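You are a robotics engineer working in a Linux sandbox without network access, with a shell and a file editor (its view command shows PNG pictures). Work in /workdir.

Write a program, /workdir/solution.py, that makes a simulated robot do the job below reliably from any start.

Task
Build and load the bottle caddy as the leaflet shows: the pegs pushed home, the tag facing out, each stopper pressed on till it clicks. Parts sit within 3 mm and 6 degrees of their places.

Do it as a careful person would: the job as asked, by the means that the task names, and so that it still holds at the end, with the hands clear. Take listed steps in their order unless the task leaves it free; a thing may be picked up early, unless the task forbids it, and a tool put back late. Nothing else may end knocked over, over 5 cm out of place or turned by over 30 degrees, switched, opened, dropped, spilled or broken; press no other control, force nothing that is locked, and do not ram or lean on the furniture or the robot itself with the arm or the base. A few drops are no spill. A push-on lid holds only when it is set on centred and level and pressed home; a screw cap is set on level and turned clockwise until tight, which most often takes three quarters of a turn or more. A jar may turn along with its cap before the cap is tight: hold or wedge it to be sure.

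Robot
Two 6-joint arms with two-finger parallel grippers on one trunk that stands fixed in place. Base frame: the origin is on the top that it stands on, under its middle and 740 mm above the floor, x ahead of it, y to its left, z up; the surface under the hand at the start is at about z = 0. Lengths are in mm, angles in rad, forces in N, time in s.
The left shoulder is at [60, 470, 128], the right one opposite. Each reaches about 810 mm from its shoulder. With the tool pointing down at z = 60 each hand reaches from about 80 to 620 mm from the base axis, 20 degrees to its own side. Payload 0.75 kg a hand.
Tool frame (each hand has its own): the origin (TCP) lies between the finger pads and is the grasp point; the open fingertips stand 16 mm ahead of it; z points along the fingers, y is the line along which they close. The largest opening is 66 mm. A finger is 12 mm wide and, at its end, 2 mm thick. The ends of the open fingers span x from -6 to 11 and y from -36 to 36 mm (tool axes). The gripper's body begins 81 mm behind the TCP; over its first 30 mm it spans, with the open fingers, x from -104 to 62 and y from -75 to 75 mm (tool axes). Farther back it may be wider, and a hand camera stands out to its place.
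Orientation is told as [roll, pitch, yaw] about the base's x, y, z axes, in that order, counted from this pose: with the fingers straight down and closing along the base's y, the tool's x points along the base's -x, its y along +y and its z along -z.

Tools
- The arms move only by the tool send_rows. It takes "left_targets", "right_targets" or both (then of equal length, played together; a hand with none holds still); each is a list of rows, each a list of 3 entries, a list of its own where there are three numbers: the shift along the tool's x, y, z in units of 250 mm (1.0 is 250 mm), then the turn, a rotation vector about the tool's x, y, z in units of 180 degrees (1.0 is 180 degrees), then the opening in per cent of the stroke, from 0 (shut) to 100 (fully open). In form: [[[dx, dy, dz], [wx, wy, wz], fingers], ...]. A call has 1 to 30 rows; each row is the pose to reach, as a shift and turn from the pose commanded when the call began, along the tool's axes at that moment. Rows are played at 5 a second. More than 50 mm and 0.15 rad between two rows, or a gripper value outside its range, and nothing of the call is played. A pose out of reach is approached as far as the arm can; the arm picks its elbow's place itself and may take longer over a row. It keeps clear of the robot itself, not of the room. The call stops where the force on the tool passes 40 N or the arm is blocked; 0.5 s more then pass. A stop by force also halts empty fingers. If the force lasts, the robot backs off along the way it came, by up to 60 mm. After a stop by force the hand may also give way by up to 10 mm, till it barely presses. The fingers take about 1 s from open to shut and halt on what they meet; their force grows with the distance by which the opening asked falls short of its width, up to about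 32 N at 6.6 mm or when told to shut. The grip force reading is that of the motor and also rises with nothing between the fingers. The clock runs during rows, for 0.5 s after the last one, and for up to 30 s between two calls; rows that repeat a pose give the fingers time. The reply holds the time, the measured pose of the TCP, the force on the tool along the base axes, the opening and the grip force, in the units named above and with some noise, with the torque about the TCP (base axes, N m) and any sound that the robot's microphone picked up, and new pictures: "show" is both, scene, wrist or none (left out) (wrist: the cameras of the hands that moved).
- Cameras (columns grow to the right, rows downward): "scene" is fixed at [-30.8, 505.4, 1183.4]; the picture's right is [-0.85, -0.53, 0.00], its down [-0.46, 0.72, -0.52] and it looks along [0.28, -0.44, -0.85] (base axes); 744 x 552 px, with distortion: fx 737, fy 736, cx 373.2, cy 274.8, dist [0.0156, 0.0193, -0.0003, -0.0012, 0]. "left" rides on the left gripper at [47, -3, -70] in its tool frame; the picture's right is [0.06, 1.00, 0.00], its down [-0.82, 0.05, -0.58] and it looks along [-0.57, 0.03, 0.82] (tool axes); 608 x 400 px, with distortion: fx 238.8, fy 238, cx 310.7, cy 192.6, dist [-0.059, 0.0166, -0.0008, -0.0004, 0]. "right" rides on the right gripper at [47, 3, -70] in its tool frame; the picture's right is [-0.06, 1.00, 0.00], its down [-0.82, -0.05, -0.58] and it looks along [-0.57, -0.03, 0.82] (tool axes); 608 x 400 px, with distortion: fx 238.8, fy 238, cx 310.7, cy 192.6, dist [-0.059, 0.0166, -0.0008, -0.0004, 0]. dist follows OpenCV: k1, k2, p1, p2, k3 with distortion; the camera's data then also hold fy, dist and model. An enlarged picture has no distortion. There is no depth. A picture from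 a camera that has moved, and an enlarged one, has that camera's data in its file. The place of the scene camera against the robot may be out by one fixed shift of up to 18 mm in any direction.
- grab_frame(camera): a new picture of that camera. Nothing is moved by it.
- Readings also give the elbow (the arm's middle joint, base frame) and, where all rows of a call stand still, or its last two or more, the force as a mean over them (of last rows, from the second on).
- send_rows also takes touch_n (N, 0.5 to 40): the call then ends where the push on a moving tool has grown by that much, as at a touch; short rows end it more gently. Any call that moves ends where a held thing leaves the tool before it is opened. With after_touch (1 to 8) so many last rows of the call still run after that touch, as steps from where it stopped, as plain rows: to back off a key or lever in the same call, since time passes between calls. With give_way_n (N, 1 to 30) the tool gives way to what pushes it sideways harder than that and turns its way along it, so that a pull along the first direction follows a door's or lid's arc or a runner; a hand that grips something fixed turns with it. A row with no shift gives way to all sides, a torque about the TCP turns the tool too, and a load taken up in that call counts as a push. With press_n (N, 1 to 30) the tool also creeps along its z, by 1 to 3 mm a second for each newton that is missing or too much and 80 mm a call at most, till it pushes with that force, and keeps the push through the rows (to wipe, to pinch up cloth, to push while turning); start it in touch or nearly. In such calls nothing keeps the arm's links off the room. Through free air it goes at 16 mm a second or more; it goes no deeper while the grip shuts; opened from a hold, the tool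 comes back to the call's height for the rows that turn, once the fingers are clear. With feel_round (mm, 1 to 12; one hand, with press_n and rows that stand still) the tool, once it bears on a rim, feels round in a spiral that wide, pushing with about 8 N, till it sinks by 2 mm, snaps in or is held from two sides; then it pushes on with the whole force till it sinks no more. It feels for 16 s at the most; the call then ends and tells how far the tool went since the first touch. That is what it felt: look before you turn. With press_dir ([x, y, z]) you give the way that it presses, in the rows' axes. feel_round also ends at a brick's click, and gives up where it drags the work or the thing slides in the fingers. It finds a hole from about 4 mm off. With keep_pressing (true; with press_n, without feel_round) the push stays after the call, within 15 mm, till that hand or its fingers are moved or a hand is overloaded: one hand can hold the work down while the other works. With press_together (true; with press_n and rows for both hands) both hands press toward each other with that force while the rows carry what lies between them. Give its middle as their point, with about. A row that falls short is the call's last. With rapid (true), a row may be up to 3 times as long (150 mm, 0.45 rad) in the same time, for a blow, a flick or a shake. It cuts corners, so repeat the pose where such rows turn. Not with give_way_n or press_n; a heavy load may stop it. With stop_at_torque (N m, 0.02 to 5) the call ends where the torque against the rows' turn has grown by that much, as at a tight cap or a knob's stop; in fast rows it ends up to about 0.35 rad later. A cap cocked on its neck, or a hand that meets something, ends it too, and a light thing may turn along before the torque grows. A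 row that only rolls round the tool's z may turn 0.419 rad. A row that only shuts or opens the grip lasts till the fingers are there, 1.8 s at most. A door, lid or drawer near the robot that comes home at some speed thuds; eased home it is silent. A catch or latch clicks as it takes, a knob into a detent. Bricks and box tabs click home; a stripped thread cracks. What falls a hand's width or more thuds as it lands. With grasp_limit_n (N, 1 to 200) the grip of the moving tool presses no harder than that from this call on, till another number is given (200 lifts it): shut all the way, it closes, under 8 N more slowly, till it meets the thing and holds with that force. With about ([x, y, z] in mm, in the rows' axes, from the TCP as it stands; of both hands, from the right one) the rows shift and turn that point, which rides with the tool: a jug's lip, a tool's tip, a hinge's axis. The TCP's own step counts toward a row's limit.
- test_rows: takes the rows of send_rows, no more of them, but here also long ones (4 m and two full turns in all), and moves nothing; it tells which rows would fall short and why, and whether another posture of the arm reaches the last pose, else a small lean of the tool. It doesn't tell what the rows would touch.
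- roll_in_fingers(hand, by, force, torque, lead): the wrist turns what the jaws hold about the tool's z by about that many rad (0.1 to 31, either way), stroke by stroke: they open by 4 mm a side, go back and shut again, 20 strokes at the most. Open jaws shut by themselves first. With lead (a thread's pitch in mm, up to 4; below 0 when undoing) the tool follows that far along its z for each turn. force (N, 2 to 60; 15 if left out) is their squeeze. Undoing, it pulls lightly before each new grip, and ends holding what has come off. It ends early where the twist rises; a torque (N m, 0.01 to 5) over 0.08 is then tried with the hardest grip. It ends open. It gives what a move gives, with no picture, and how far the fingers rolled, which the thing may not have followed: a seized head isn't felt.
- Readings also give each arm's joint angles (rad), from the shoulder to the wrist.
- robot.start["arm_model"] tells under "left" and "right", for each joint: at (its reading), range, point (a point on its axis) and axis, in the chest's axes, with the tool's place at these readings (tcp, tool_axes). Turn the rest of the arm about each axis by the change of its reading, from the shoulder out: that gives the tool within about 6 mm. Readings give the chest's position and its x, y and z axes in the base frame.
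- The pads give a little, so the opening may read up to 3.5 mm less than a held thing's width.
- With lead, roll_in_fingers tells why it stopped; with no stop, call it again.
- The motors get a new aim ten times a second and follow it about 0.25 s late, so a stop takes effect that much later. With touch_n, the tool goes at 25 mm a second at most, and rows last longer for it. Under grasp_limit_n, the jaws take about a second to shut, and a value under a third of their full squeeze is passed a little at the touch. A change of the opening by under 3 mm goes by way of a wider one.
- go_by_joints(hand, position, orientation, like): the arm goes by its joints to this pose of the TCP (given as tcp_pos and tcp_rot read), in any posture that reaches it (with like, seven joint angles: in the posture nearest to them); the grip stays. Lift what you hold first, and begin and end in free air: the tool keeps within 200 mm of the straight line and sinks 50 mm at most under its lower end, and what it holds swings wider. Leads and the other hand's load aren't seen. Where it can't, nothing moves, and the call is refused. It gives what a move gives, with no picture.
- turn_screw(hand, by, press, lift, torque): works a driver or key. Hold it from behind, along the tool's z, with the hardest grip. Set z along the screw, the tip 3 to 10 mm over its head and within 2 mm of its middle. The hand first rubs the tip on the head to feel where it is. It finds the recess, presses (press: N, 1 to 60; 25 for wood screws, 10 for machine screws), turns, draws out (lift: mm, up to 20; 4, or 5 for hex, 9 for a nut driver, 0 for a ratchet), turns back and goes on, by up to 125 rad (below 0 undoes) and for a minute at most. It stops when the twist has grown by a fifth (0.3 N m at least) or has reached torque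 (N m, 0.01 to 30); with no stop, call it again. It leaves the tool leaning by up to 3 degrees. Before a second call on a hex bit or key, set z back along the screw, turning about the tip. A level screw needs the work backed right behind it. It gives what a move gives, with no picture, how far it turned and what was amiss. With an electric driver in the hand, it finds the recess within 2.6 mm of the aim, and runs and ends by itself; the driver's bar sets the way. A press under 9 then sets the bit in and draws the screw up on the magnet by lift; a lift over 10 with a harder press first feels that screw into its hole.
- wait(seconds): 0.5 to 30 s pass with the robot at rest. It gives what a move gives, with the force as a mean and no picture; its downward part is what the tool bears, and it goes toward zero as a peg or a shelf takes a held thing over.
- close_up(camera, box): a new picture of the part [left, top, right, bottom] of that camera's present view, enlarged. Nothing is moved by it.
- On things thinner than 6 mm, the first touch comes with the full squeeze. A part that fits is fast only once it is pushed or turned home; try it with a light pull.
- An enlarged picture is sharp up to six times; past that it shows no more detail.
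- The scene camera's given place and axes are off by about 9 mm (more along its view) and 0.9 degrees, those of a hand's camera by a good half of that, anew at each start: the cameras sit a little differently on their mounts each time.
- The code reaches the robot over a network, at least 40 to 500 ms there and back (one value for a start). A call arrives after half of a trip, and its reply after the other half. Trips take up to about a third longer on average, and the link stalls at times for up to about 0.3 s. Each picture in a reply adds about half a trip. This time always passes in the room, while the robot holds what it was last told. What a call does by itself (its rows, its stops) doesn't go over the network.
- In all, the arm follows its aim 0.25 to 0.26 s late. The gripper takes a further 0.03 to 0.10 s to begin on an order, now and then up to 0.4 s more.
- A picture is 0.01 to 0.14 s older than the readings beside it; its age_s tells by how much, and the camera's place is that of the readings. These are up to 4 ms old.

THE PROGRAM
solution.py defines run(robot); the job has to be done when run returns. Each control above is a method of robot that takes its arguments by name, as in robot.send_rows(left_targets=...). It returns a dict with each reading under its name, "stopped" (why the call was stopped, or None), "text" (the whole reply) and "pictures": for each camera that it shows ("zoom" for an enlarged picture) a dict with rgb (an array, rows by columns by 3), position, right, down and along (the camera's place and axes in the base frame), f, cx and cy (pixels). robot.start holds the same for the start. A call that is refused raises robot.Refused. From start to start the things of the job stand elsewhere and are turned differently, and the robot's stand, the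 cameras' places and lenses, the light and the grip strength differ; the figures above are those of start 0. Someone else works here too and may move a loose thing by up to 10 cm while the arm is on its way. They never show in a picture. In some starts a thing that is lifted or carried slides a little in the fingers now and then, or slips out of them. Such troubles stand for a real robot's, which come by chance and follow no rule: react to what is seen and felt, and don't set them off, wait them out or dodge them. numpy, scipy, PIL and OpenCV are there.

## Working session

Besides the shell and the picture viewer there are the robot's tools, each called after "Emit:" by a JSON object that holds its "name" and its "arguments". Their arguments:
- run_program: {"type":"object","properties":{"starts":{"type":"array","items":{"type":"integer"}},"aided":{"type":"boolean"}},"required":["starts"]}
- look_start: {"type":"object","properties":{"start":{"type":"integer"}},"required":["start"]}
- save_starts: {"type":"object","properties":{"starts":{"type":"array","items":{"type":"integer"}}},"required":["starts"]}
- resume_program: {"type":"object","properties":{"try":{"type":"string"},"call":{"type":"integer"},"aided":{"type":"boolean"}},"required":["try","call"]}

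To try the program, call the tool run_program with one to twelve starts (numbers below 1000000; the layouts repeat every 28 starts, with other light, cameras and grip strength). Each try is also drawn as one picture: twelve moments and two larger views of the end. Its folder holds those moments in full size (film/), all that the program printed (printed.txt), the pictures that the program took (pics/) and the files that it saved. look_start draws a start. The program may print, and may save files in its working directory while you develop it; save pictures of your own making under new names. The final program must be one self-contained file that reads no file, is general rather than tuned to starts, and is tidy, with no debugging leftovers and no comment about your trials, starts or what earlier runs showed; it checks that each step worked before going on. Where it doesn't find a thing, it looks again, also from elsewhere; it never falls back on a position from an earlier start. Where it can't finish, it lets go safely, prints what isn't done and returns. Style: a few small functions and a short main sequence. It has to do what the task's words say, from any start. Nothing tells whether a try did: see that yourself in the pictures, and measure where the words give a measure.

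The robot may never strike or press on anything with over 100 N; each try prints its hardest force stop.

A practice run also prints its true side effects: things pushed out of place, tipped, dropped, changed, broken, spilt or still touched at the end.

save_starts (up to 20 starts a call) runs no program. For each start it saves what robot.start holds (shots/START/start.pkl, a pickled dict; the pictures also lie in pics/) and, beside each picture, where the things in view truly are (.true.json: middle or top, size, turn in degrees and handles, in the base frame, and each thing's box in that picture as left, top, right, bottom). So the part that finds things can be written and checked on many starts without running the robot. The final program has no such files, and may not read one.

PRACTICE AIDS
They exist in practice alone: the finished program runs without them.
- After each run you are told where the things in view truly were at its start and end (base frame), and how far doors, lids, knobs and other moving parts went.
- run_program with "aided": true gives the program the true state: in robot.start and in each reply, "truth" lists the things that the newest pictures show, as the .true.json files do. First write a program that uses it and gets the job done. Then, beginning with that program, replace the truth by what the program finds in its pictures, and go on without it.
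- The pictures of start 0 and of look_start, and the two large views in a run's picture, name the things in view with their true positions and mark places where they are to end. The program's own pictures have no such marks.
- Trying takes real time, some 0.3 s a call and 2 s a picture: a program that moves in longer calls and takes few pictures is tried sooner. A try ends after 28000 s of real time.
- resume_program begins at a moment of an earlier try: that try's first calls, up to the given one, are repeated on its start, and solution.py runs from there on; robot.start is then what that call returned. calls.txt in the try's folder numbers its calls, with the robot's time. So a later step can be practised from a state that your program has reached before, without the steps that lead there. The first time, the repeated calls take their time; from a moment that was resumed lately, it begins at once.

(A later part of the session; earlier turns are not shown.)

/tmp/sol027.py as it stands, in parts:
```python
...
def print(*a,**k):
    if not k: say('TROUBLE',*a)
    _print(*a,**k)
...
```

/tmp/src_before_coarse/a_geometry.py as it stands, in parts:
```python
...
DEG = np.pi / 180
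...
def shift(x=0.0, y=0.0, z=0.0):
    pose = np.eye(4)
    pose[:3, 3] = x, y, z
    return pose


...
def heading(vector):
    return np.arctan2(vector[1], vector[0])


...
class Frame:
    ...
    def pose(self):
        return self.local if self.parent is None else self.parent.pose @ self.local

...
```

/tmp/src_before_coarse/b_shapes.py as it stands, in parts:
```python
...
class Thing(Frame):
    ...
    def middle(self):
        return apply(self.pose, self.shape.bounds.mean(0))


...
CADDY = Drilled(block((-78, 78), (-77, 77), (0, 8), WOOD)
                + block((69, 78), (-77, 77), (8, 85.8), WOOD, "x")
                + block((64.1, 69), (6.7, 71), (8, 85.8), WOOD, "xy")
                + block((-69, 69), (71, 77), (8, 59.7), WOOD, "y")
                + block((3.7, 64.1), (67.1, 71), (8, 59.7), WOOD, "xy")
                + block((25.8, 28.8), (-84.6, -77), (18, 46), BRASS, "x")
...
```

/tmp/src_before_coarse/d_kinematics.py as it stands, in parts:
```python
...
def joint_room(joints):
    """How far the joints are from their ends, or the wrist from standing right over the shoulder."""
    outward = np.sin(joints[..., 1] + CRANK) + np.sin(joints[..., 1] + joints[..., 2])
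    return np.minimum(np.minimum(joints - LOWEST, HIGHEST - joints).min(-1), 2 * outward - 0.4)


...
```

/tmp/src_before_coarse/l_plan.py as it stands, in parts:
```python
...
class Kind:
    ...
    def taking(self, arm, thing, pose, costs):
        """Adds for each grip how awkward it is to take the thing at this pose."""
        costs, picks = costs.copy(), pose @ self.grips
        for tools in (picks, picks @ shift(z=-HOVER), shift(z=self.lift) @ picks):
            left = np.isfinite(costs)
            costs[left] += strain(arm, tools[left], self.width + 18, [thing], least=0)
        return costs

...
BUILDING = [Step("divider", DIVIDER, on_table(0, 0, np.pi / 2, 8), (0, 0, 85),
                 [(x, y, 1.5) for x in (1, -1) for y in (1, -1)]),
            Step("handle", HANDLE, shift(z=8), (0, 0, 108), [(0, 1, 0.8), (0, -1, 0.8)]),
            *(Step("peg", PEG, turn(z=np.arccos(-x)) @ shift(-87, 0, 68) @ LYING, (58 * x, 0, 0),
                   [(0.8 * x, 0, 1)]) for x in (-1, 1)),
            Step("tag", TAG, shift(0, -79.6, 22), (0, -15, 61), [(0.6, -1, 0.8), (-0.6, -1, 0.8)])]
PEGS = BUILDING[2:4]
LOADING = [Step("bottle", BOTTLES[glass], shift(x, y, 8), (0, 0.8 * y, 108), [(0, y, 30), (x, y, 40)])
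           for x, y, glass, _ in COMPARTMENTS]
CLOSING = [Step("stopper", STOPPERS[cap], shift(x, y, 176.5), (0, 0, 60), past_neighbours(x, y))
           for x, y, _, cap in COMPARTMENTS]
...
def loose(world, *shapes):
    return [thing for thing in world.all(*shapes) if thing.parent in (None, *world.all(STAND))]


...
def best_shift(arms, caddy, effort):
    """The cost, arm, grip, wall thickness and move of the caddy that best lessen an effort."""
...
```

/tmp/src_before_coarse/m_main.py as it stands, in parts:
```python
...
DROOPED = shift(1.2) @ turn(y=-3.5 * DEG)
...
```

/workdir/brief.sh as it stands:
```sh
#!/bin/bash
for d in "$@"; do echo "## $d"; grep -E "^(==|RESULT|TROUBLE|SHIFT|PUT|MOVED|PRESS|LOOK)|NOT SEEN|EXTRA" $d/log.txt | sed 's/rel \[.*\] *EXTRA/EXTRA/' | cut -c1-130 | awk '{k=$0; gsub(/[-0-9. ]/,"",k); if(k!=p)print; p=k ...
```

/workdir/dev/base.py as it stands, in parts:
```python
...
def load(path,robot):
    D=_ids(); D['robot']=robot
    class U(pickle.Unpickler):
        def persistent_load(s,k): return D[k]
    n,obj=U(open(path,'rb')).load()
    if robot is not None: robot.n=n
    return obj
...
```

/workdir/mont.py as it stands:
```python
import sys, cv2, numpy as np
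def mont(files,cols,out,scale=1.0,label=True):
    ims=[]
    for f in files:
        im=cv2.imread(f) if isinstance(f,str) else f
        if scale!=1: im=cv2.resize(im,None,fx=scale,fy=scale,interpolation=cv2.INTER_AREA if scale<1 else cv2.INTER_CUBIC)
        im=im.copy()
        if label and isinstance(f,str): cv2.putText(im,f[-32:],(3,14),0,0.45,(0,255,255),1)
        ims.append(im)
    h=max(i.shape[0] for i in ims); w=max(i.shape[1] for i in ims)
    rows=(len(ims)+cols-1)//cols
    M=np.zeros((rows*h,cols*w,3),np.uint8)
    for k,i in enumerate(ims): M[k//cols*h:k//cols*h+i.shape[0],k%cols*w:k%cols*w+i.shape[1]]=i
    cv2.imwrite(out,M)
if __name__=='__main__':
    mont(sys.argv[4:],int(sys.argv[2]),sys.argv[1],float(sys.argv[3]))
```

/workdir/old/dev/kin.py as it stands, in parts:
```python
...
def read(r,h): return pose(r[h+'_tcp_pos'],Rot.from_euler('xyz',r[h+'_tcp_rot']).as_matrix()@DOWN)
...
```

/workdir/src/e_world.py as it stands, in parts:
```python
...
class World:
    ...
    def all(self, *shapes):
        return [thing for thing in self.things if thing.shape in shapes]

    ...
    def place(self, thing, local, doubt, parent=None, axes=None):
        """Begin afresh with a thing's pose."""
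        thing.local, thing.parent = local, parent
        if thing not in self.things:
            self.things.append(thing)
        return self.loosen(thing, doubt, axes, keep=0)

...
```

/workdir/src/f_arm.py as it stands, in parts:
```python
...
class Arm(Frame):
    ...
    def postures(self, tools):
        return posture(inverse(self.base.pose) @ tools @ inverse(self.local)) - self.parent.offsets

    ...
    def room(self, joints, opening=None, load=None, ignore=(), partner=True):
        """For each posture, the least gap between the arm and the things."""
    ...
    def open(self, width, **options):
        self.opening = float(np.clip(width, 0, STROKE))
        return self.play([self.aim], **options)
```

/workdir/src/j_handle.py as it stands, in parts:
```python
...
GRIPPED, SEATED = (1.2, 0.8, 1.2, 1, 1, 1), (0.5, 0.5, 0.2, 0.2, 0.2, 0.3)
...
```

Emit:
{"name": "run_program", "arguments": {"starts": [257,258,265,266,267,268,269,271,272,273,274,275], "aided": true}}

```text
start 257: the program ran to its end; ended at 995 s after 644 calls; force stops 0; side effects: none; picture: runs/035_start257/film.png
truly, at the start (base frame, mm): bottle caddy middle [202.0, 15.0, 43.0], turned -97.0 degrees; cross divider middle [250.0, 333.0, 41.0], turned -2.0 degrees; handle board middle [305.0, 332.0, 92.0], turned -92.0 degrees; chalk tag middle [201.0, 335.0, 39.0], turned -92.0 degrees; locking peg middle [282.0, 184.0, 9.0], turned -47.0 degrees; locking peg middle [369.0, 178.0, 9.0], turned 75.0 degrees; small brown bottle middle [210.0, -197.0, 89.0], turned -36.0 degrees; small brown bottle middle [437.0, -84.0, 89.0], turned 133.0 degrees; small green bottle middle [340.0, -127.0, 89.0], turned 118.0 degrees; small green bottle middle [501.0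, -199.0, 89.0], turned 177.0 degrees; yellow stopper middle [300.0, -251.0, 14.0], turned -39.0 degrees; yellow stopper middle [72.0, -282.0, 14.0], turned 103.0 degrees; white stopper middle [306.0, -433.0, 14.0], turned -116.0 degrees; white stopper middle [405.0, -403.0, 14.0], turned 23.0 degrees; stopper block middle [288.0, -315.0, 8.0], turned -90.0 degrees; leaflet middle [592.0, 90.0, 133.0], turned -90.0 degrees
truly, at the end (base frame, mm): bottle caddy middle [198.0, 29.0, 43.0], turned -118.0 degrees; cross divider middle [201.0, 27.0, 41.0], turned 62.0 degrees; handle board middle [201.0, 28.0, 92.0], turned -118.0 degrees; chalk tag middle [131.0, 65.0, 53.0], turned -118.0 degrees; locking peg middle [166.0, -39.0, 68.0], turned 62.0 degrees; locking peg middle [236.0, 94.0, 68.0], turned -118.0 degrees; small brown bottle middle [218.0, -19.0, 97.0], turned -14.0 degrees; small brown bottle middle [185.0, 76.0, 97.0], turned -177.0 degrees; small green bottle middle [153.0, 14.0, 97.0], turned 160.0 degrees; small green bottle middle [249.0, 40.0, 97.0], turned -159.0 degrees; yellow stopper middle [185.0, 76.0, 191.0], turned -106.0 degrees; yellow stopper middle [218.0, -19.0, 191.0], turned -129.0 degrees; white stopper middle [153.0, 14.0, 191.0], turned 91.0 degrees; white stopper middle [249.0, 40.0, 191.0], turned 157.0 degrees; slotted board stand middle [252.0, 333.0, 15.0], turned -92.0 degrees; stopper block middle [288.0, -315.0, 8.0], turned -90.0 degrees

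start 258: the program ran to its end; ended at 1283 s after 736 calls; force stops 0; side effects: none; picture: runs/035_start258/film.png
truly, at the start (base frame, mm): bottle caddy middle [384.0, 53.0, 43.0], turned 81.0 degrees; cross divider middle [333.0, 267.0, 41.0], turned 3.0 degrees; handle board middle [388.0, 270.0, 92.0], turned -87.0 degrees; chalk tag middle [284.0, 264.0, 39.0], turned -87.0 degrees; locking peg middle [311.0, 461.0, 9.0], turned -170.0 degrees; locking peg middle [498.0, 242.0, 9.0], turned 175.0 degrees; small brown bottle middle [151.0, -56.0, 89.0], turned -10.0 degrees; small brown bottle middle [316.0, -259.0, 89.0], turned 48.0 degrees; small green bottle middle [381.0, -129.0, 89.0], turned -95.0 degrees; small green bottle middle [476.0, -119.0, 89.0], turned -89.0 degrees; yellow stopper middle [158.0, -226.0, 14.0], turned -5.0 degrees; yellow stopper middle [401.0, -199.0, 14.0], turned 179.0 degrees; white stopper middle [146.0, -343.0, 14.0], turned 148.0 degrees; white stopper middle [307.0, -172.0, 14.0], turned 46.0 degrees; slotted board stand middle [338.0, 267.0, 15.0], turned -87.0 degrees; stopper block middle [338.0, -365.0, 8.0], turned -90.0 degrees
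truly, at the end (base frame, mm): bottle caddy middle [395.0, 76.0, 43.0], turned 64.0 degrees; cross divider middle [392.0, 78.0, 41.0], turned 64.0 degrees; handle board middle [392.0, 78.0, 92.0], turned -116.0 degrees; chalk tag middle [463.0, 42.0, 53.0], turned 64.0 degrees; locking peg middle [425.0, 144.0, 68.0], turned -117.0 degrees; locking peg middle [358.0, 11.0, 68.0], turned 63.0 degrees; small brown bottle middle [372.0, 123.0, 97.0], turned 30.0 degrees; small brown bottle middle [407.0, 29.0, 97.0], turned 42.0 degrees; small green bottle middle [439.0, 90.0, 97.0], turned -63.0 degrees; small green bottle middle [344.0, 64.0, 97.0], turned -39.0 degrees; yellow stopper middle [407.0, 29.0, 191.0], turned -110.0 degrees; yellow stopper middle [372.0, 123.0, 191.0], turned 132.0 degrees; white stopper middle [344.0, 64.0, 191.0], turned -63.0 degrees; white stopper middle [439.0, 90.0, 191.0], turned 86.0 degrees; stopper block middle [338.0, -365.0, 8.0], turned -90.0 degrees; slotted board stand middle [337.0, 267.0, 15.0], turned -86.0 degrees

start 265: the program ran to its end; ended at 1355 s after 693 calls; force stops 0; side effects: none; picture: runs/035_start265/film.png
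truly, at the start (base frame, mm): bottle caddy middle [318.0, 27.0, 43.0], turned -97.0 degrees; cross divider middle [374.0, 309.0, 41.0], turned -28.0 degrees; handle board middle [423.0, 283.0, 92.0], turned -118.0 degrees; chalk tag middle [331.0, 333.0, 39.0], turned -118.0 degrees; locking peg middle [205.0, 287.0, 9.0], turned 90.0 degrees; locking peg middle [457.0, 173.0, 9.0], turned 43.0 degrees; small brown bottle middle [311.0, -115.0, 89.0], turned 38.0 degrees; small brown bottle middle [185.0, -137.0, 89.0], turned 24.0 degrees; small green bottle middle [81.0, -159.0, 89.0], turned 12.0 degrees; small green bottle middle [121.0, 32.0, 89.0], turned 23.0 degrees; yellow stopper middle [390.0, -148.0, 14.0], turned 13.0 degrees; yellow stopper middle [415.0, -440.0, 14.0], turned -7.0 degrees; white stopper middle [388.0, -455.0, 14.0], turned 162.0 degrees; white stopper middle [466.0, -102.0, 14.0], turned -46.0 degrees; slotted board stand middle [379.0, 307.0, 15.0], turned -118.0 degrees; stopper block middle [439.0, -350.0, 8.0], turned -72.0 degrees
truly, at the end (base frame, mm): bottle caddy middle [357.0, 39.0, 43.0], turned -72.0 degrees; cross divider middle [361.0, 40.0, 41.0], turned -72.0 degrees; handle board middle [361.0, 40.0, 92.0], turned 107.0 degrees; chalk tag middle [286.0, 16.0, 53.0], turned -72.0 degrees; locking peg middle [384.0, -31.0, 68.0], turned 107.0 degrees; locking peg middle [339.0, 111.0, 68.0], turned -73.0 degrees; small brown bottle middle [316.0, 62.0, 97.0], turned 60.0 degrees; small brown bottle middle [407.0, 17.0, 97.0], turned 20.0 degrees; small green bottle middle [337.0, -2.0, 97.0], turned -25.0 degrees; small green bottle middle [385.0, 81.0, 97.0], turned 64.0 degrees; yellow stopper middle [316.0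, 62.0, 191.0], turned -23.0 degrees; yellow stopper middle [407.0, 17.0, 191.0], turned -61.0 degrees; white stopper middle [337.0, -2.0, 191.0], turned 104.0 degrees; white stopper middle [385.0, 81.0, 191.0], turned -81.0 degrees; slotted board stand middle [378.0, 307.0, 15.0], turned -119.0 degrees; stopper block middle [439.0, -350.0, 8.0], turned -72.0 degrees
stopper: the yellow stopper was not where it had been

start 266: the program ran to its end; ended at 1404 s after 799 calls; force stops 0; side effects: none; picture: runs/035_start266/film.png
truly, at the start (base frame, mm): bottle caddy middle [410.0, -51.0, 43.0], turned 145.0 degrees; cross divider middle [249.0, 175.0, 41.0], turned 36.0 degrees; handle board middle [294.0, 207.0, 92.0], turned -54.0 degrees; chalk tag middle [209.0, 146.0, 39.0], turned -54.0 degrees; locking peg middle [239.0, 334.0, 9.0], turned 160.0 degrees; locking peg middle [408.0, 307.0, 9.0], turned -126.0 degrees; small brown bottle middle [353.0, -217.0, 89.0], turned -61.0 degrees; small brown bottle middle [173.0, -244.0, 89.0], turned 98.0 degrees; small green bottle middle [342.0, -521.0, 89.0], turned 171.0 degrees; small green bottle middle [510.0, -327.0, 89.0], turned 45.0 degrees; yellow stopper middle [273.0, -481.0, 14.0], turned 28.0 degrees; yellow stopper middle [97.0, -288.0, 14.0], turned 36.0 degrees; white stopper middle [293.0, -293.0, 14.0], turned 88.0 degrees; white stopper middle [137.0, -58.0, 14.0], turned -112.0 degrees; slotted board stand middle [253.0, 178.0, 15.0], turned -54.0 degrees; stopper block middle [338.0, -415.0, 8.0], turned -90.0 degrees
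truly, at the end (base frame, mm): bottle caddy middle [404.0, -48.0, 43.0], turned 156.0 degrees; cross divider middle [402.0, -52.0, 41.0], turned -24.0 degrees; handle board middle [402.0, -52.0, 92.0], turned -24.0 degrees; chalk tag middle [435.0, 22.0, 53.0], turned 156.0 degrees; locking peg middle [334.0, -21.0, 68.0], turned -24.0 degrees; small brown bottle middle [447.0, -31.0, 97.0], turned 17.0 degrees; small brown bottle middle [356.0, -71.0, 97.0], turned 87.0 degrees; small green bottle middle [383.0, -5.0, 97.0], turned -152.0 degrees; small green bottle middle [418.0, -97.0, 97.0], turned 78.0 degrees; yellow stopper middle [447.0, -31.0, 191.0], turned -23.0 degrees; white stopper middle [383.0, -5.0, 191.0], turned -33.0 degrees; stopper block middle [338.0, -415.0, 8.0], turned -90.0 degrees; dial thermometer middle [338.0, 725.0, 43.0], turned -90.0 degrees; thermometer block middle [338.0, 725.0, 33.0], turned -90.0 degrees; slotted board stand middle [253.0, 178.0, 15.0], turned -55.0 degrees; floured dough ball middle [206.0, 790.0, 30.0], turned -90.0 degrees
handle: the left arm can't reach there
handle: the left arm can't reach there
handle: the left arm can't reach there
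handle: the left arm can't reach there
handle: the left arm can't reach there
bottle: the brown bottle was not where it had been
bottle: the green bottle doesn't sit right
peg: no hand reaches the peg
peg: no hand reaches the peg
peg: no hand reaches the peg
peg: no hand reaches the peg
Not done: a peg is put in, but isn't seen within 3 mm and 6 degrees of its place.

start 267: the program ran to its end; ended at 1056 s after 682 calls; force stops 0; side effects: none; picture: runs/035_start267/film.png
truly, at the start (base frame, mm): bottle caddy middle [310.0, 30.0, 43.0], turned -165.0 degrees; cross divider middle [425.0, 252.0, 41.0], turned -14.0 degrees; handle board middle [478.0, 239.0, 92.0], turned -104.0 degrees; chalk tag middle [377.0, 263.0, 39.0], turned -104.0 degrees; locking peg middle [207.0, 467.0, 9.0], turned -59.0 degrees; small brown bottle middle [461.0, -234.0, 89.0], turned -65.0 degrees; small brown bottle middle [159.0, -186.0, 89.0], turned 15.0 degrees; small green bottle middle [484.0, -77.0, 89.0], turned -10.0 degrees; small green bottle middle [598.0, -298.0, 89.0], turned -122.0 degrees; yellow stopper middle [428.0, -143.0, 14.0], turned -169.0 degrees; yellow stopper middle [301.0, -146.0, 14.0], turned 53.0 degrees; white stopper middle [273.0, -490.0, 14.0], turned -48.0 degrees; white stopper middle [511.0, -462.0, 14.0], turned 117.0 degrees; stopper block middle [338.0, -365.0, 8.0], turned -90.0 degrees; slotted board stand middle [429.0, 250.0, 15.0], turned -104.0 degrees; leaflet middle [638.0, 30.0, 133.0], turned -88.0 degrees
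truly, at the end (base frame, mm): bottle caddy middle [299.0, 44.0, 43.0], turned -155.0 degrees; cross divider middle [300.0, 40.0, 41.0], turned 25.0 degrees; handle board middle [300.0, 40.0, 92.0], turned 24.0 degrees; chalk tag middle [267.0, 114.0, 53.0], turned -155.0 degrees; locking peg middle [368.0, 72.0, 68.0], turned -155.0 degrees; locking peg middle [233.0, 10.0, 68.0], turned 24.0 degrees; small brown bottle middle [285.0, -6.0, 97.0], turned -21.0 degrees; small brown bottle middle [315.0, 87.0, 97.0], turned 15.0 degrees; small green bottle middle [345.0, 22.0, 97.0], turned 5.0 degrees; small green bottle middle [254.0, 62.0, 97.0], turned -69.0 degrees; yellow stopper middle [285.0, -6.0, 191.0], turned 169.0 degrees; yellow stopper middle [315.0, 87.0, 191.0], turned 4.0 degrees; white stopper middle [345.0, 22.0, 191.0], turned 117.0 degrees; white stopper middle [254.0, 62.0, 191.0], turned -89.0 degrees; stopper block middle [338.0, -365.0, 8.0], turned -90.0 degrees; dial thermometer middle [338.0, 775.0, 43.0], turned -90.0 degrees

start 268: the program ran to its end; ended at 968 s after 636 calls; force stops 0; side effects: none; picture: runs/035_start268/film.png
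truly, at the start (base frame, mm): bottle caddy middle [292.0, 87.0, 43.0], turned -100.0 degrees; cross divider middle [317.0, 308.0, 41.0], turned -10.0 degrees; handle board middle [371.0, 298.0, 92.0], turned -100.0 degrees; chalk tag middle [268.0, 317.0, 39.0], turned -100.0 degrees; locking peg middle [362.0, 469.0, 9.0], turned -96.0 degrees; locking peg middle [127.0, 305.0, 9.0], turned 96.0 degrees; small brown bottle middle [242.0, -135.0, 89.0], turned 101.0 degrees; small brown bottle middle [332.0, -138.0, 89.0], turned 14.0 degrees; small green bottle middle [266.0, -468.0, 89.0], turned 19.0 degrees; small green bottle middle [10.0, -338.0, 89.0], turned -128.0 degrees; yellow stopper middle [483.0, -217.0, 14.0], turned 5.0 degrees; yellow stopper middle [253.0, -204.0, 14.0], turned -166.0 degrees; white stopper middle [124.0, -231.0, 14.0], turned 67.0 degrees; white stopper middle [215.0, -277.0, 14.0], turned -132.0 degrees; stopper block middle [288.0, -365.0, 8.0], turned -90.0 degrees; leaflet middle [569.0, 83.0, 133.0], turned -86.0 degrees
truly, at the end (base frame, mm): bottle caddy middle [309.0, 98.0, 43.0], turned -101.0 degrees; cross divider middle [313.0, 97.0, 41.0], turned 79.0 degrees; handle board middle [312.0, 98.0, 92.0], turned -101.0 degrees; chalk tag middle [234.0, 113.0, 53.0], turned -101.0 degrees; locking peg middle [326.0, 171.0, 68.0], turned -100.0 degrees; locking peg middle [299.0, 24.0, 68.0], turned 79.0 degrees; small brown bottle middle [282.0, 137.0, 97.0], turned 157.0 degrees; small brown bottle middle [343.0, 56.0, 97.0], turned 69.0 degrees; small green bottle middle [355.0, 122.0, 97.0], turned 163.0 degrees; small green bottle middle [270.0, 71.0, 97.0], turned 125.0 degrees; yellow stopper middle [343.0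, 57.0, 191.0], turned 97.0 degrees; yellow stopper middle [282.0, 137.0, 191.0], turned -60.0 degrees; white stopper middle [270.0, 71.0, 191.0], turned 167.0 degrees; white stopper middle [355.0, 122.0, 191.0], turned -6.0 degrees; stopper block middle [288.0, -365.0, 8.0], turned -90.0 degrees; slotted board stand middle [316.0, 309.0, 15.0], turned -100.0 degrees

start 269: the program ran to its end; ended at 1190 s after 639 calls; force stops 0; side effects: none; picture: runs/035_start269/film.png
truly, at the start (base frame, mm): bottle caddy middle [158.0, -20.0, 43.0], turned 77.0 degrees; cross divider middle [295.0, 221.0, 41.0], turned 16.0 degrees; handle board middle [348.0, 236.0, 92.0], turned -74.0 degrees; chalk tag middle [248.0, 208.0, 39.0], turned -74.0 degrees; locking peg middle [172.0, 290.0, 9.0], turned 100.0 degrees; locking peg middle [268.0, 357.0, 9.0], turned 88.0 degrees; small brown bottle middle [292.0, -232.0, 89.0], turned -80.0 degrees; small brown bottle middle [260.0, -504.0, 89.0], turned -84.0 degrees; small green bottle middle [321.0, 76.0, 89.0], turned -166.0 degrees; small green bottle middle [424.0, -490.0, 89.0], turned 170.0 degrees; yellow stopper middle [331.0, -132.0, 14.0], turned -111.0 degrees; yellow stopper middle [44.0, -330.0, 14.0], turned 159.0 degrees; white stopper middle [436.0, -331.0, 14.0], turned 157.0 degrees; white stopper middle [397.0, -224.0, 14.0], turned -144.0 degrees; stopper block middle [288.0, -415.0, 8.0], turned -90.0 degrees; slotted board stand middle [300.0, 223.0, 15.0], turned -74.0 degrees
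truly, at the end (base frame, mm): bottle caddy middle [158.0, 0.0, 43.0], turned 62.0 degrees; cross divider middle [155.0, 2.0, 41.0], turned 61.0 degrees; handle board middle [155.0, 2.0, 92.0], turned -118.0 degrees; chalk tag middle [224.0, -37.0, 53.0], turned 62.0 degrees; locking peg middle [120.0, -64.0, 68.0], turned 62.0 degrees; small brown bottle middle [139.0, 49.0, 97.0], turned -55.0 degrees; small brown bottle middle [171.0, -44.0, 97.0], turned 1.0 degrees; small green bottle middle [203.0, 13.0, 97.0], turned -165.0 degrees; small green bottle middle [106.0, -6.0, 97.0], turned -83.0 degrees; yellow stopper middle [139.0, 49.0, 191.0], turned 8.0 degrees; yellow stopper middle [171.0, -44.0, 191.0], turned -1.0 degrees; white stopper middle [203.0, 13.0, 191.0], turned -70.0 degrees; white stopper middle [106.0, -6.0, 191.0], turned -31.0 degrees; stopper block middle [288.0, -415.0, 8.0], turned -90.0 degrees; dial thermometer middle [288.0, 725.0, 43.0], turned -90.0 degrees; thermometer block middle [288.0, 725.0, 33.0], turned -90.0 degrees

start 271: the program ran to its end; ended at 1051 s after 666 calls; force stops 0; side effects: none; picture: runs/035_start271/film.png
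truly, at the start (base frame, mm): bottle caddy middle [245.0, -20.0, 43.0], turned 6.0 degrees; cross divider middle [214.0, 176.0, 41.0], turned -3.0 degrees; handle board middle [269.0, 173.0, 92.0], turned -93.0 degrees; chalk tag middle [165.0, 179.0, 39.0], turned -93.0 degrees; locking peg middle [328.0, 372.0, 9.0], turned -52.0 degrees; locking peg middle [450.0, 248.0, 9.0], turned 115.0 degrees; small brown bottle middle [96.0, -161.0, 89.0], turned -93.0 degrees; small brown bottle middle [450.0, -143.0, 89.0], turned -151.0 degrees; small green bottle middle [522.0, -393.0, 89.0], turned 23.0 degrees; small green bottle middle [335.0, -200.0, 89.0], turned -24.0 degrees; yellow stopper middle [384.0, -430.0, 14.0], turned -109.0 degrees; white stopper middle [395.0, -32.0, 14.0], turned 105.0 degrees; white stopper middle [238.0, -232.0, 14.0], turned -130.0 degrees; slotted board stand middle [219.0, 176.0, 15.0], turned -93.0 degrees; stopper block middle [338.0, -365.0, 8.0], turned -90.0 degrees; leaflet middle [637.0, 75.0, 133.0], turned -88.0 degrees
truly, at the end (base frame, mm): bottle caddy middle [233.0, -12.0, 43.0], turned -21.0 degrees; cross divider middle [235.0, -8.0, 41.0], turned -21.0 degrees; handle board middle [235.0, -8.0, 92.0], turned -21.0 degrees; chalk tag middle [207.0, -83.0, 53.0], turned -21.0 degrees; locking peg middle [164.0, 18.0, 68.0], turned -21.0 degrees; locking peg middle [304.0, -35.0, 68.0], turned 158.0 degrees; small brown bottle middle [190.0, -30.0, 97.0], turned -111.0 degrees; small brown bottle middle [279.0, 15.0, 97.0], turned -142.0 degrees; small green bottle middle [217.0, 38.0, 97.0], turned 128.0 degrees; small green bottle middle [252.0, -54.0, 97.0], turned -13.0 degrees; yellow stopper middle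 [279.0, 15.0, 191.0], turned 58.0 degrees; yellow stopper middle [190.0, -30.0, 191.0], turned 80.0 degrees; white stopper middle [252.0, -54.0, 191.0], turned 82.0 degrees; white stopper middle [217.0, 38.0, 191.0], turned -12.0 degrees; stopper block middle [338.0, -365.0, 8.0], turned -90.0 degrees; dial thermometer middle [338.0, 775.0, 43.0], turned -90.0 degrees
bottle: the brown bottle doesn't sit right
bottle: the brown bottle doesn't sit right

start 272: the program ran to its end; ended at 1265 s after 691 calls; force stops 0; side effects: none; picture: runs/035_start272/film.png
truly, at the start (base frame, mm): bottle caddy middle [336.0, 9.0, 43.0], turned -108.0 degrees; cross divider middle [340.0, 285.0, 41.0], turned -19.0 degrees; handle board middle [392.0, 267.0, 92.0], turned -109.0 degrees; chalk tag middle [293.0, 302.0, 39.0], turned -109.0 degrees; locking peg middle [506.0, 327.0, 9.0], turned -56.0 degrees; locking peg middle [178.0, 301.0, 9.0], turned -33.0 degrees; small brown bottle middle [320.0, -152.0, 89.0], turned 175.0 degrees; small brown bottle middle [164.0, -84.0, 89.0], turned -130.0 degrees; small green bottle middle [487.0, -255.0, 89.0], turned -24.0 degrees; small green bottle middle [164.0, -330.0, 89.0], turned -98.0 degrees; yellow stopper middle [379.0, -244.0, 14.0], turned 166.0 degrees; yellow stopper middle [462.0, -159.0, 14.0], turned 94.0 degrees; white stopper middle [185.0, -223.0, 14.0], turned -82.0 degrees; white stopper middle [480.0, 60.0, 14.0], turned 143.0 degrees; stopper block middle [338.0, -365.0, 8.0], turned -90.0 degrees; slotted board stand middle [345.0, 284.0, 15.0], turned -109.0 degrees
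truly, at the end (base frame, mm): bottle caddy middle [371.0, 31.0, 43.0], turned -75.0 degrees; cross divider middle [375.0, 32.0, 41.0], turned -75.0 degrees; handle board middle [375.0, 32.0, 92.0], turned -75.0 degrees; chalk tag middle [297.0, 12.0, 53.0], turned -75.0 degrees; locking peg middle [355.0, 104.0, 68.0], turned -75.0 degrees; locking peg middle [394.0, -40.0, 68.0], turned 105.0 degrees; small brown bottle middle [419.0, 11.0, 97.0], turned -159.0 degrees; small brown bottle middle [330.0, 55.0, 97.0], turned -91.0 degrees; small green bottle middle [401.0, 74.0, 97.0], turned 71.0 degrees; small green bottle middle [347.0, -8.0, 97.0], turned -48.0 degrees; yellow stopper middle [330.0, 55.0, 191.0], turned -74.0 degrees; yellow stopper middle [419.0, 11.0, 191.0], turned 151.0 degrees; white stopper middle [347.0, -8.0, 191.0], turned 125.0 degrees; white stopper middle [401.0, 74.0, 191.0], turned -115.0 degrees; stopper block middle [338.0, -365.0, 8.0], turned -90.0 degrees; slotted board stand middle [342.0, 284.0, 15.0], turned -110.0 degrees
stopper: the white stopper was not where it had been

start 273: the program ran to its end; ended at 1297 s after 708 calls; force stops 0; side effects: none; picture: runs/035_start273/film.png
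truly, at the start (base frame, mm): bottle caddy middle [199.0, 54.0, 43.0], turned 37.0 degrees; cross divider middle [323.0, 293.0, 41.0], turned 9.0 degrees; handle board middle [377.0, 301.0, 92.0], turned -81.0 degrees; chalk tag middle [274.0, 285.0, 39.0], turned -81.0 degrees; locking peg middle [107.0, 273.0, 9.0], turned -161.0 degrees; locking peg middle [261.0, 463.0, 9.0], turned -41.0 degrees; small brown bottle middle [359.0, -136.0, 89.0], turned 89.0 degrees; small brown bottle middle [536.0, -184.0, 89.0], turned -165.0 degrees; small green bottle middle [432.0, -426.0, 89.0], turned -26.0 degrees; small green bottle middle [383.0, -9.0, 89.0], turned -58.0 degrees; yellow stopper middle [300.0, -206.0, 14.0], turned 154.0 degrees; yellow stopper middle [167.0, -117.0, 14.0], turned -88.0 degrees; white stopper middle [347.0, -432.0, 14.0], turned -52.0 degrees; white stopper middle [271.0, -145.0, 14.0], turned -120.0 degrees; stopper block middle [264.0, -272.0, 8.0], turned -114.0 degrees; slotted board stand middle [328.0, 294.0, 15.0], turned -81.0 degrees
truly, at the end (base frame, mm): bottle caddy middle [194.0, 54.0, 43.0], turned 40.0 degrees; cross divider middle [191.0, 57.0, 41.0], turned 40.0 degrees; handle board middle [191.0, 57.0, 92.0], turned -140.0 degrees; chalk tag middle [243.0, -5.0, 53.0], turned 40.0 degrees; locking peg middle [135.0, 9.0, 68.0], turned 40.0 degrees; locking peg middle [249.0, 105.0, 68.0], turned -141.0 degrees; small brown bottle middle [194.0, 106.0, 97.0], turned 119.0 degrees; small brown bottle middle [189.0, 7.0, 97.0], turned -107.0 degrees; small green bottle middle [241.0, 52.0, 97.0], turned 20.0 degrees; small green bottle middle [142.0, 65.0, 97.0], turned -76.0 degrees; yellow stopper middle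 [189.0, 7.0, 191.0], turned 29.0 degrees; yellow stopper middle [194.0, 106.0, 191.0], turned -59.0 degrees; white stopper middle [142.0, 65.0, 191.0], turned -65.0 degrees; white stopper middle [241.0, 52.0, 191.0], turned -30.0 degrees; slotted board stand middle [327.0, 294.0, 15.0], turned -81.0 degrees; stopper block middle [264.0, -272.0, 8.0], turned -114.0 degrees
peg: the peg was not where it had been

start 274: the program ran to its end; ended at 903 s after 595 calls; force stops 0; side effects: none; picture: runs/035_start274/film.png
truly, at the start (base frame, mm): bottle caddy middle [231.0, 30.0, 43.0], turned -78.0 degrees; cross divider middle [246.0, 236.0, 41.0], turned -3.0 degrees; handle board middle [301.0, 233.0, 92.0], turned -93.0 degrees; chalk tag middle [197.0, 238.0, 39.0], turned -93.0 degrees; locking peg middle [198.0, 422.0, 9.0], turned -153.0 degrees; small brown bottle middle [370.0, -179.0, 89.0], turned 142.0 degrees; small brown bottle middle [167.0, -170.0, 89.0], turned -101.0 degrees; small green bottle middle [387.0, 127.0, 89.0], turned 15.0 degrees; small green bottle middle [486.0, -459.0, 89.0], turned -176.0 degrees; yellow stopper middle [447.0, -124.0, 14.0], turned -151.0 degrees; yellow stopper middle [364.0, -299.0, 14.0], turned -150.0 degrees; white stopper middle [505.0, -269.0, 14.0], turned 62.0 degrees; white stopper middle [251.0, -159.0, 14.0], turned 86.0 degrees; stopper block middle [338.0, -365.0, 8.0], turned -90.0 degrees; slotted board stand middle [251.0, 235.0, 15.0], turned -93.0 degrees; leaflet middle [649.0, -15.0, 133.0], turned -90.0 degrees
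truly, at the end (base frame, mm): bottle caddy middle [239.0, 23.0, 43.0], turned -81.0 degrees; cross divider middle [243.0, 24.0, 41.0], turned -81.0 degrees; handle board middle [243.0, 23.0, 92.0], turned -81.0 degrees; chalk tag middle [163.0, 11.0, 53.0], turned -81.0 degrees; locking peg middle [232.0, 97.0, 68.0], turned -81.0 degrees; locking peg middle [254.0, -51.0, 68.0], turned 99.0 degrees; small brown bottle middle [201.0, 52.0, 97.0], turned -179.0 degrees; small brown bottle middle [284.0, -2.0, 97.0], turned -120.0 degrees; small green bottle middle [274.0, 60.0, 97.0], turned 21.0 degrees; small green bottle middle [213.0, -14.0, 97.0], turned -130.0 degrees; yellow stopper middle [284.0, -2.0, 191.0], turned -95.0 degrees; yellow stopper middle [201.0, 52.0, 191.0], turned -31.0 degrees; white stopper middle [213.0, -14.0, 191.0], turned 46.0 degrees; white stopper middle [274.0, 60.0, 191.0], turned 25.0 degrees; stopper block middle [338.0, -365.0, 8.0], turned -90.0 degrees; slotted board stand middle [248.0, 236.0, 15.0], turned -93.0 degrees

start 275: the program ran to its end; ended at 1050 s after 608 calls; force stops 0; side effects: none; picture: runs/035_start275/film.png
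truly, at the start (base frame, mm): bottle caddy middle [221.0, -48.0, 43.0], turned -138.0 degrees; cross divider middle [439.0, 264.0, 41.0], turned 12.0 degrees; handle board middle [493.0, 275.0, 92.0], turned -78.0 degrees; chalk tag middle [391.0, 253.0, 39.0], turned -78.0 degrees; locking peg middle [430.0, 48.0, 9.0], turned -174.0 degrees; locking peg middle [352.0, 470.0, 9.0], turned 159.0 degrees; small brown bottle middle [420.0, -179.0, 89.0], turned -40.0 degrees; small brown bottle middle [124.0, -308.0, 89.0], turned -104.0 degrees; small green bottle middle [427.0, -35.0, 89.0], turned -116.0 degrees; small green bottle middle [468.0, -279.0, 89.0], turned 117.0 degrees; yellow stopper middle [243.0, -271.0, 14.0], turned -91.0 degrees; yellow stopper middle [298.0, -436.0, 14.0], turned 155.0 degrees; white stopper middle [355.0, -304.0, 14.0], turned -159.0 degrees; white stopper middle [583.0, -270.0, 14.0], turned -161.0 degrees; stopper block middle [338.0, -365.0, 8.0], turned -90.0 degrees; slotted board stand middle [444.0, 265.0, 15.0], turned -78.0 degrees
truly, at the end (base frame, mm): bottle caddy middle [221.0, -39.0, 43.0], turned -139.0 degrees; cross divider middle [224.0, -42.0, 41.0], turned 41.0 degrees; handle board middle [224.0, -42.0, 92.0], turned -139.0 degrees; chalk tag middle [171.0, 19.0, 53.0], turned -139.0 degrees; locking peg middle [168.0, -92.0, 68.0], turned 41.0 degrees; locking peg middle [280.0, 7.0, 68.0], turned -139.0 degrees; small brown bottle middle [224.0, 7.0, 97.0], turned 0.0 degrees; small brown bottle middle [223.0, -92.0, 97.0], turned -114.0 degrees; small green bottle middle [174.0, -38.0, 97.0], turned -111.0 degrees; small green bottle middle [274.0, -47.0, 97.0], turned 142.0 degrees; yellow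 stopper middle [224.0, 7.0, 191.0], turned 47.0 degrees; yellow stopper middle [223.0, -92.0, 191.0], turned -27.0 degrees; white stopper middle [274.0, -47.0, 191.0], turned 36.0 degrees; white stopper middle [174.0, -38.0, 191.0], turned -122.0 degrees; stopper block middle [338.0, -365.0, 8.0], turned -90.0 degrees; slotted board stand middle [441.0, 265.0, 15.0], turned -78.0 degrees
peg: the peg was not where it had been
```

```bash
cd /workdir; cat > fin.sh <<'EOF'
#!/bin/bash
for d in runs/$1*; do echo "$d $(grep FINAL $d/log.txt | tr ' ' '\n' | grep -E '^(peg|div|boa|tag|bot|sto|cad)' | grep -vE ':0(\.[0-9])?$' | tr '\n' ' ')"; done
EOF
chmod +x fin.sh; ./fin.sh 035; ./brief.sh runs/035_start266 | grep -v "NOT SEEN" | cut -c1-110; sed -n '/^== 1 handle/,/^== 2 /p' runs/035_start266/log.txt | cut -c1-130 | grep -v caddy | head -40
```

```text
runs/035_start257 peg:4 peg:4 
runs/035_start258 peg:4 peg:4 
runs/035_start265 peg:4 peg:3 
runs/035_start266 tag:3 peg:16 peg:4 
runs/035_start267 tag:2 peg:3 peg:4 
runs/035_start268 tag:3 peg:4 peg:4 
runs/035_start269 peg:3 
runs/035_start271 peg:4 peg:4 
runs/035_start272 tag:3 peg:4 peg:4 
runs/035_start273 tag:2 peg:3 peg:4 
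runs/035_start274 tag:1 peg:4 peg:4 
runs/035_start275 tag:2 peg:4 peg:4 
## runs/035_start266
== 0 divider 23 cpu 38
SHIFT_CADDY right [21. 72. 59.] [-20. 16. 19.]
RESULT divider [ 0.3 0.3 0.1 0.1 -0.1 -0. ] [] TRUE ivider tilt 0 yaw -16.0 z [8.0, 74.0]
== 1 handle 84 cpu 49
TROUBLE handle: the left arm can't reach there
RESULT handle [-0.2 -0.4 0.2 0.3 0. -0.1] [] TRUE board tilt 0 yaw -16.0 z [8.0, 176.0]
== 2 peg 168 cpu 61
SHIFT_CADDY right [71. 59. 85.] [-12. 5. -24.]
PUT_DOWN left peg [209. -51. 9.] 6.123233995736766e-17
RESULT peg [ 1.3 0.7 -0.6 -0. -3.6 -1.5] [] TRUE ng peg tilt 4 yaw 141.0 z [57.0, 78.0]
== 3 peg 265 cpu 71
RESULT peg [ 1.2 -0.6 -0.4 -0.8 -3.5 1.5] [] TRUE ng peg tilt 5 yaw -38.0 z [57.0, 79.0]
== 4 tag 315 cpu 76
SHIFT_CADDY right [71. 59. 85.] [15. -4. 17.]
RESULT tag [-0.2 -0.3 1.2 1.6 -0.6 0.2] [] TRUE lk tag tilt 3 yaw 157.0 z [22.0, 84.0]
== 5 bottle 369 cpu 82
LOOK_FOR brown bottle [ 351. -218. 89.] c375
LOOK not found brown bottle [ 351. -218. 89.] 0.02 2
TROUBLE bottle: the brown bottle was not where it had been
RESULT brown bottle [ 0.4 -0.3 0. 0.1 0.3 0.6] [] TRUE bottle tilt 0 yaw 17.0 z [8.0, 186.0]
== 6 bottle 428 cpu 92
RESULT green bottle [-2.1 -0.3 0. -0.1 0.4 -0.2] [] TRUE bottle tilt 0 yaw -150.0 z [8.0, 186.0]
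TROUBLE bottle: the green bottle doesn't sit right
RESULT green bottle [ 1. 0.1 0. 0.3 0. -0.3] [] TRUE bottle tilt 0 yaw -152.0 z [8.0, 186.0]
== 7 bottle 530 cpu 104
RESULT green bottle [-0.6 1.3 0. 0.1 0. 0.1] [] TRUE bottle tilt 0 yaw 78.0 z [8.0, 186.0]
== 8 bottle 577 cpu 111
RESULT brown bottle [-0.3 0.2 0. -0.3 0.3 -0.1] [] TRUE bottle tilt 0 yaw 87.0 z [8.0, 186.0]
== 9 stopper 617 cpu 116
RESULT yellow stopper [-0.4 -1. -1. -0.7 -1.1 -0. ] ['snap'] TRUE topper tilt 0 yaw -23.0 z [177.0, 205.0]
== 10 stopper 649 cpu 119
RESULT white stopper [-0.6 -0.7 -1.9 -0. 0.2 -0. ] ['snap'] TRUE topper tilt 0 yaw -33.0 z [177.0, 205.0]
== 11 stopper 688 cpu 123
RESULT white stopper [-0.2 -0.5 -0.6 0.4 -0.2 0. ] ['snap'] TRUE topper tilt 0 yaw -162.0 z [177.0, 205.0]
== 12 stopper 720 cpu 127
RESULT yellow stopper [ 0.6 0. -0. 0.1 -0.6 -0. ] ['snap'] TRUE topper tilt 0 yaw -123.0 z [177.0, 205.0]
TROUBLE peg: no hand reaches the peg
RESULT peg [ 1.3 0.8 -0.8 1.3 -3.5 -13. ] ['snap'] TRUE ng peg tilt 16 yaw 154.0 z [55.0, 80.0]
TROUBLE peg: no hand reaches the peg
RESULT peg [ 1.2 0.8 -0.4 0.4 -3.5 -0.7] ['snap'] TRUE ng peg tilt 4 yaw -24.0 z [57.0, 78.0]
TROUBLE peg: no hand reaches the peg
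RESULT peg [ 1.2 0.7 -0.4 -0.5 -3.5 1. ] ['snap'] TRUE ng peg tilt 4 yaw -24.0 z [57.0, 78.0]
TROUBLE peg: no hand reaches the peg
RESULT peg [ 1.2 0.6 -0.4 -0.2 -3.4 0.9] ['snap'] TRUE ng peg tilt 4 yaw -24.0 z [57.0, 78.0]
TROUBLE Not done: a peg is put in, but isn't seen within 3 mm and 6 degrees of its place.
== end 796 cpu 136
== 1 handle 84 cpu 49
TAKE left handle [296. 206. 92.] c85
o16 c90 stand 0.81 /308 s1.6 [ 0.1 1.9 0.7 0.2 -0.2 -0. ]  
o16 c90 handle 0.82 /289 s0.7 [-0. 0. 0.4 -0.3 -0.4 0.3]  
o17 c92 stand 0.95 /243 s1.6 [-0. 1.1 0.9 0.3 -0.1 -0. ]  
o17 c92 handle 0.88 /96 s1.3 [-0.1 0.1 1.1 0. 0.6 -0.4]  
settle 0.7 in 0
c95 F [0. 1. 5.] 
o18 c97 handle 0.99 /71 s0.7 [ 3.8 0. -0.2 -0. -1.4 -0. ]  rel [ 172.7 -215.4 32.5 0.7 0.6 -38.3]
o20 c104 handle 0.90 0.90 /333 s5.5 [ 1.7 2.2 -13.4 0.2 -0.5 0.1]  rel [ 3.5 -0.7 96.3 -0.4 0.1 0. ]
TROUBLE handle: the left arm can't reach there
o22 c110 handle 0.93 /310 s1.1 [ 0.1 1.6 -1. -0. 0.1 0. ]  rel [ 3.3 1.1 107.1 0.1 -0.2 -0. ]
TROUBLE handle: the left arm can't reach there
o25 c118 handle 0.87 /310 s0.9 [ 0.2 0.9 -1.2 -0.1 -0. 0.1]  rel [ 2. 1.8 108. 0.2 -0.1 0.1]
TROUBLE handle: the left arm can't reach there
o27 c124 handle 0.83 /328 s0.7 [ 0.3 1.1 -0.2 0.1 -0. -0.1]  rel [ 1.8 1.9 107.8 0.1 -0.1 0. ]
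TROUBLE handle: the left arm can't reach there
o30 c132 handle 0.88 /333 s0.8 [ 0.4 0.9 -0.7 -0.1 -0. -0.1]  rel [ 1.9 1.5 109. 0.2 -0.1 0.1]
TROUBLE handle: the left arm can't reach there
o32 c138 handle 0.86 /336 s1.4 [-0.2 2.5 1.3 0.7 0.1 -0.1]  rel [ 1. 1.3 109.1 -0.4 -0.1 0.4]
settle 4.6 in 6
c146 F [ 12. -27. 8.] rel [ 0.2 0.3 82.7 -0. -3.3 -0.1]
o33 c147 handle 0.92 /313 s0.8 [ 0.3 0.5 -0.6 -0.1 -0.1 0.2]  rel [-0.2 1.1 82.3 0.1 -3.2 -0.6]
c148 F [ 4. -11. 4.] rel [-1.3 -0.4 93.3 0.3 -2.9 -0.4]
settle 13.3 in 6
c156 F [ 14. -29. 8.] rel [ 2.9 -0.2 62.5 -0.9 -4.5 -0.1]
o34 c157 handle 0.94 /274 s1.4 [ 2.1 -0.7 -0.4 -0.6 -0.8 0.3]  rel [ 0.7 0.9 62.3 -0.3 -3.7 -0. ]
c158 F [ 12. -25. 6.] rel [ 2.6 -0.6 52.7 0.7 -2. 0. ]
c159 F [ 11. -24. 4.] rel [ 2.9 -0.5 40.8 0.3 -1.3 -0.3]
c160 F [ 11. -23. 4.] rel [ 3.3 -0.2 30.9 -0. -0.9 -0.6]
c161 F [ 10. -23. 2.] rel [ 1.7 0.6 20.2 0.3 -0.4 -0.4]
c162 F [ 9. -19. 2.] rel [ 1.5 0.3 12.3 -0. 0.2 -0.2]
c163 F [ 5. -13. 3.] rel [-0.4 2. 8.7 0.2 0.5 -0.5]
c164 F [ 8. -19. 5.] rel [ 1.3 0.8 1.1 0.2 0.3 -0.4]
o35 c165 handle 0.98 /155 s1.0 [-0.7 1.7 -0.1 0.5 0.4 -0. ]  rel [-0.1 1.5 0.9 -0.1 0. -0.2]
c166 F [ 3. -6. -0.] rel [ 2.4 2. -0.1 0. -0.4 -0.1]
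o36 c168 handle 0.95 /177 s0.6 [-0. -0.7 -0.4 0.3 0. -0.1]  
RESULT handle [-0.2 -0.4 0.2 0.3 0. -0.1] [] TRUE board tilt 0 yaw -16.0 z [8.0, 176.0]
== 2 peg 168 cpu 61
```

```bash
cd /workdir; cat dev/t5.py; grep -l "SHIFT" runs/0[23]*/log.txt | while read f; do awk -v f=$f '/^== /{s=$2" "$3} /^SHIFT/{split(s,a," "); if(a[1]>=5) print f,s,$0}' $f; done
```

```text
exec(open('/workdir/dev/base.py').read())
for d in sorted(glob.glob('/workdir/runs/02[567]_*')):
    if not os.path.exists(d+'/step12.ck'): continue
    try: arms,parts=load(d+'/step12.ck',None)
    except Exception as e: print(d,e); continue
    w=arms[0].world; c,=w.all(CADDY)
    for s,p in zip(BUILDING+LOADING+CLOSING,parts): s.part=p
    for s in CLOSING:
        if s.part is None:
            s.part=loose(w,s.shape)[0]; w.place(s.part,s.seat,SEATED,c)
    out=[]
    for s in PEGS:
        for roll in (-15,15):
            w.place(s.part,s.seat@turn(z=roll*DEG),SEATED,c); best=[]
            for a in arms:
                a.failed_takes=[]
                k=s.kind.taking(a,s.part,s.part.pose,s.costs)+strain(a,c.pose@s.seat@s.kind.grips,45,[s.part],least=0); g=s.kind.grips[k.argmin()]
                best.append((k.min(),'%s %.1f (%d)'%(a.side[0],k.min(),np.degrees(np.arcsin(g[2,2])))))
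            out.append(min(best)[1])
    print(d[-12:],c.middle.round(),out)
runs/030_start261/log.txt 7 bottle SHIFT_CADDY right [-71. 68. 84.] [ -3. -16. -13.]
```

```bash
cd /workdir; cat > dev/t6.py <<'EOF'
# end states: is each peg reachable, and if not, does a shift of the loaded caddy help?
exec(open('/workdir/dev/base.py').read())
for d in sorted(glob.glob('/workdir/runs/02[4-9]_*')+glob.glob('/workdir/runs/03*')):
    if not os.path.exists(d+'/step12.ck'): continue
    try: arms,parts=load(d+'/step12.ck',None)
    except Exception as e: continue
    w=arms[0].world; c,=w.all(CADDY)
    for s,p in zip(BUILDING+LOADING+CLOSING,parts): s.part=p
    for s in CLOSING:
        if s.part is None: s.part=loose(w,s.shape)[0]; w.place(s.part,s.seat,SEATED,c)
    for a in arms: a.failed_takes=[]
    for s in PEGS: w.place(s.part,s.seat@DROOPED,SEATED,c)
    each=lambda:[min(s.kind.taking(a,s.part,s.part.pose,s.costs).min() for a in arms) for s in PEGS]
    e=each()
    if max(e)>6:
        t0=time.time(); r=best_shift(arms,c,lambda:sum(each())/2); print(d[-12:],c.middle.round(),round(heading(c.pose[:3,0])/DEG),np.round(e,1),'shift',r[0],*([r[1].side,r[2][:3,3].round(),r[2][:3,2].round(2),r[4]/[1,1,DEG]] if len(r)>1 else []),'%.0fs'%(time.time()-t0))
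        s=PEGS[int(np.argmax(e))]
        for a in arms:
            T=s.part.pose@s.kind.grips[np.isfinite(s.costs)]; J=a.postures(T); k=joint_room(J).argmax()
            print('   ',a.side,joint_room(J).round(2),'\n       ',a.room(J,35,ignore=[s.part],partner=False).round(0),'\n       ',joint_room(a.postures(T@shift(z=-70))).round(2)) if joint_room(J).max()>-0.1 else 0
EOF
python3 dev/t6.py
```

```text
024_start141 [224.  23.  43.] 168 [inf 1.1] shift 2.969481465690467 left [-71. -70.  82.] [ 0.    0.5  -0.87] [-23.15 -11.4    0.49] 0s
    left [ 0.68  0.68  0.61  0.6   0.47  0.46  0.21  0.17 -0.1  -0.25 -0.25 -0.25 -0.25 -0.25 -0.25 -0.25] 
        [-33. -19. -28. -10.  -3. -20.   1.  -5.   5.   2.  -5.  -5.  -7. -13.  -8. -20.] 
        [ 0.8   0.79  0.68  0.67  0.31  0.27 -0.25 -0.25 -0.25 -0.25 -0.25 -0.25 -0.25 -0.25 -0.25 -0.25]
    right [ 0.53  0.53  0.51  0.51  0.46  0.45  0.36  0.35  0.31  0.29  0.22  0.2   0.09  0.07 -0.1  -0.17] 
        [-33. -18. -29. -10.  -3. -21.   1.  -5.   5.   4.   5.  -7.   5. -23.   5. -23.] 
        [ 0.58  0.58  0.5   0.48  0.31  0.29 -0.02 -0.07 -0.25 -0.25 -0.25 -0.25 -0.25 -0.25 -0.25 -0.25]
027_start238 [389. -74.  43.] 154 [inf 1.1] shift 3.0390316124721957 right [-71.  70.  82.] [-0.   -0.5  -0.87] [-18.2  -13.53  -5.11] 0s
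    right [ 0.56  0.56  0.52  0.52  0.44  0.43  0.28  0.26  0.14  0.12 -0.12 -0.21 -0.25 -0.25 -0.25 -0.25] 
        [-33. -18. -29. -10.  -3. -20.   1.  -5.   4.   2.   4. -15.  -1. -23.  -6. -29.] 
        [ 0.63  0.63  0.52  0.51  0.24  0.22 -0.25 -0.25 -0.25 -0.25 -0.25 -0.25 -0.25 -0.25 -0.25 -0.25]
035_start266 [404. -49.  43.] 156 [inf 1.1] shift 3.048174786434333 left [ 71. -70.  82.] [-0.    0.5  -0.87] [-17.35 -10.34 -19.43] 1s
    right [ 0.45  0.45  0.4   0.38  0.19  0.14 -0.25 -0.25 -0.25 -0.25 -0.25 -0.25 -0.25 -0.25 -0.25 -0.25] 
        [-33. -19. -29. -10.  -4. -20.  -6.  -9.  -5.  -6.  -8. -11.  -9. -19. -10. -24.] 
        [ 0.51  0.49  0.25  0.21 -0.25 -0.25 -0.25 -0.25 -0.25 -0.25 -0.25 -0.25 -0.25 -0.25 -0.25 -0.25]
```

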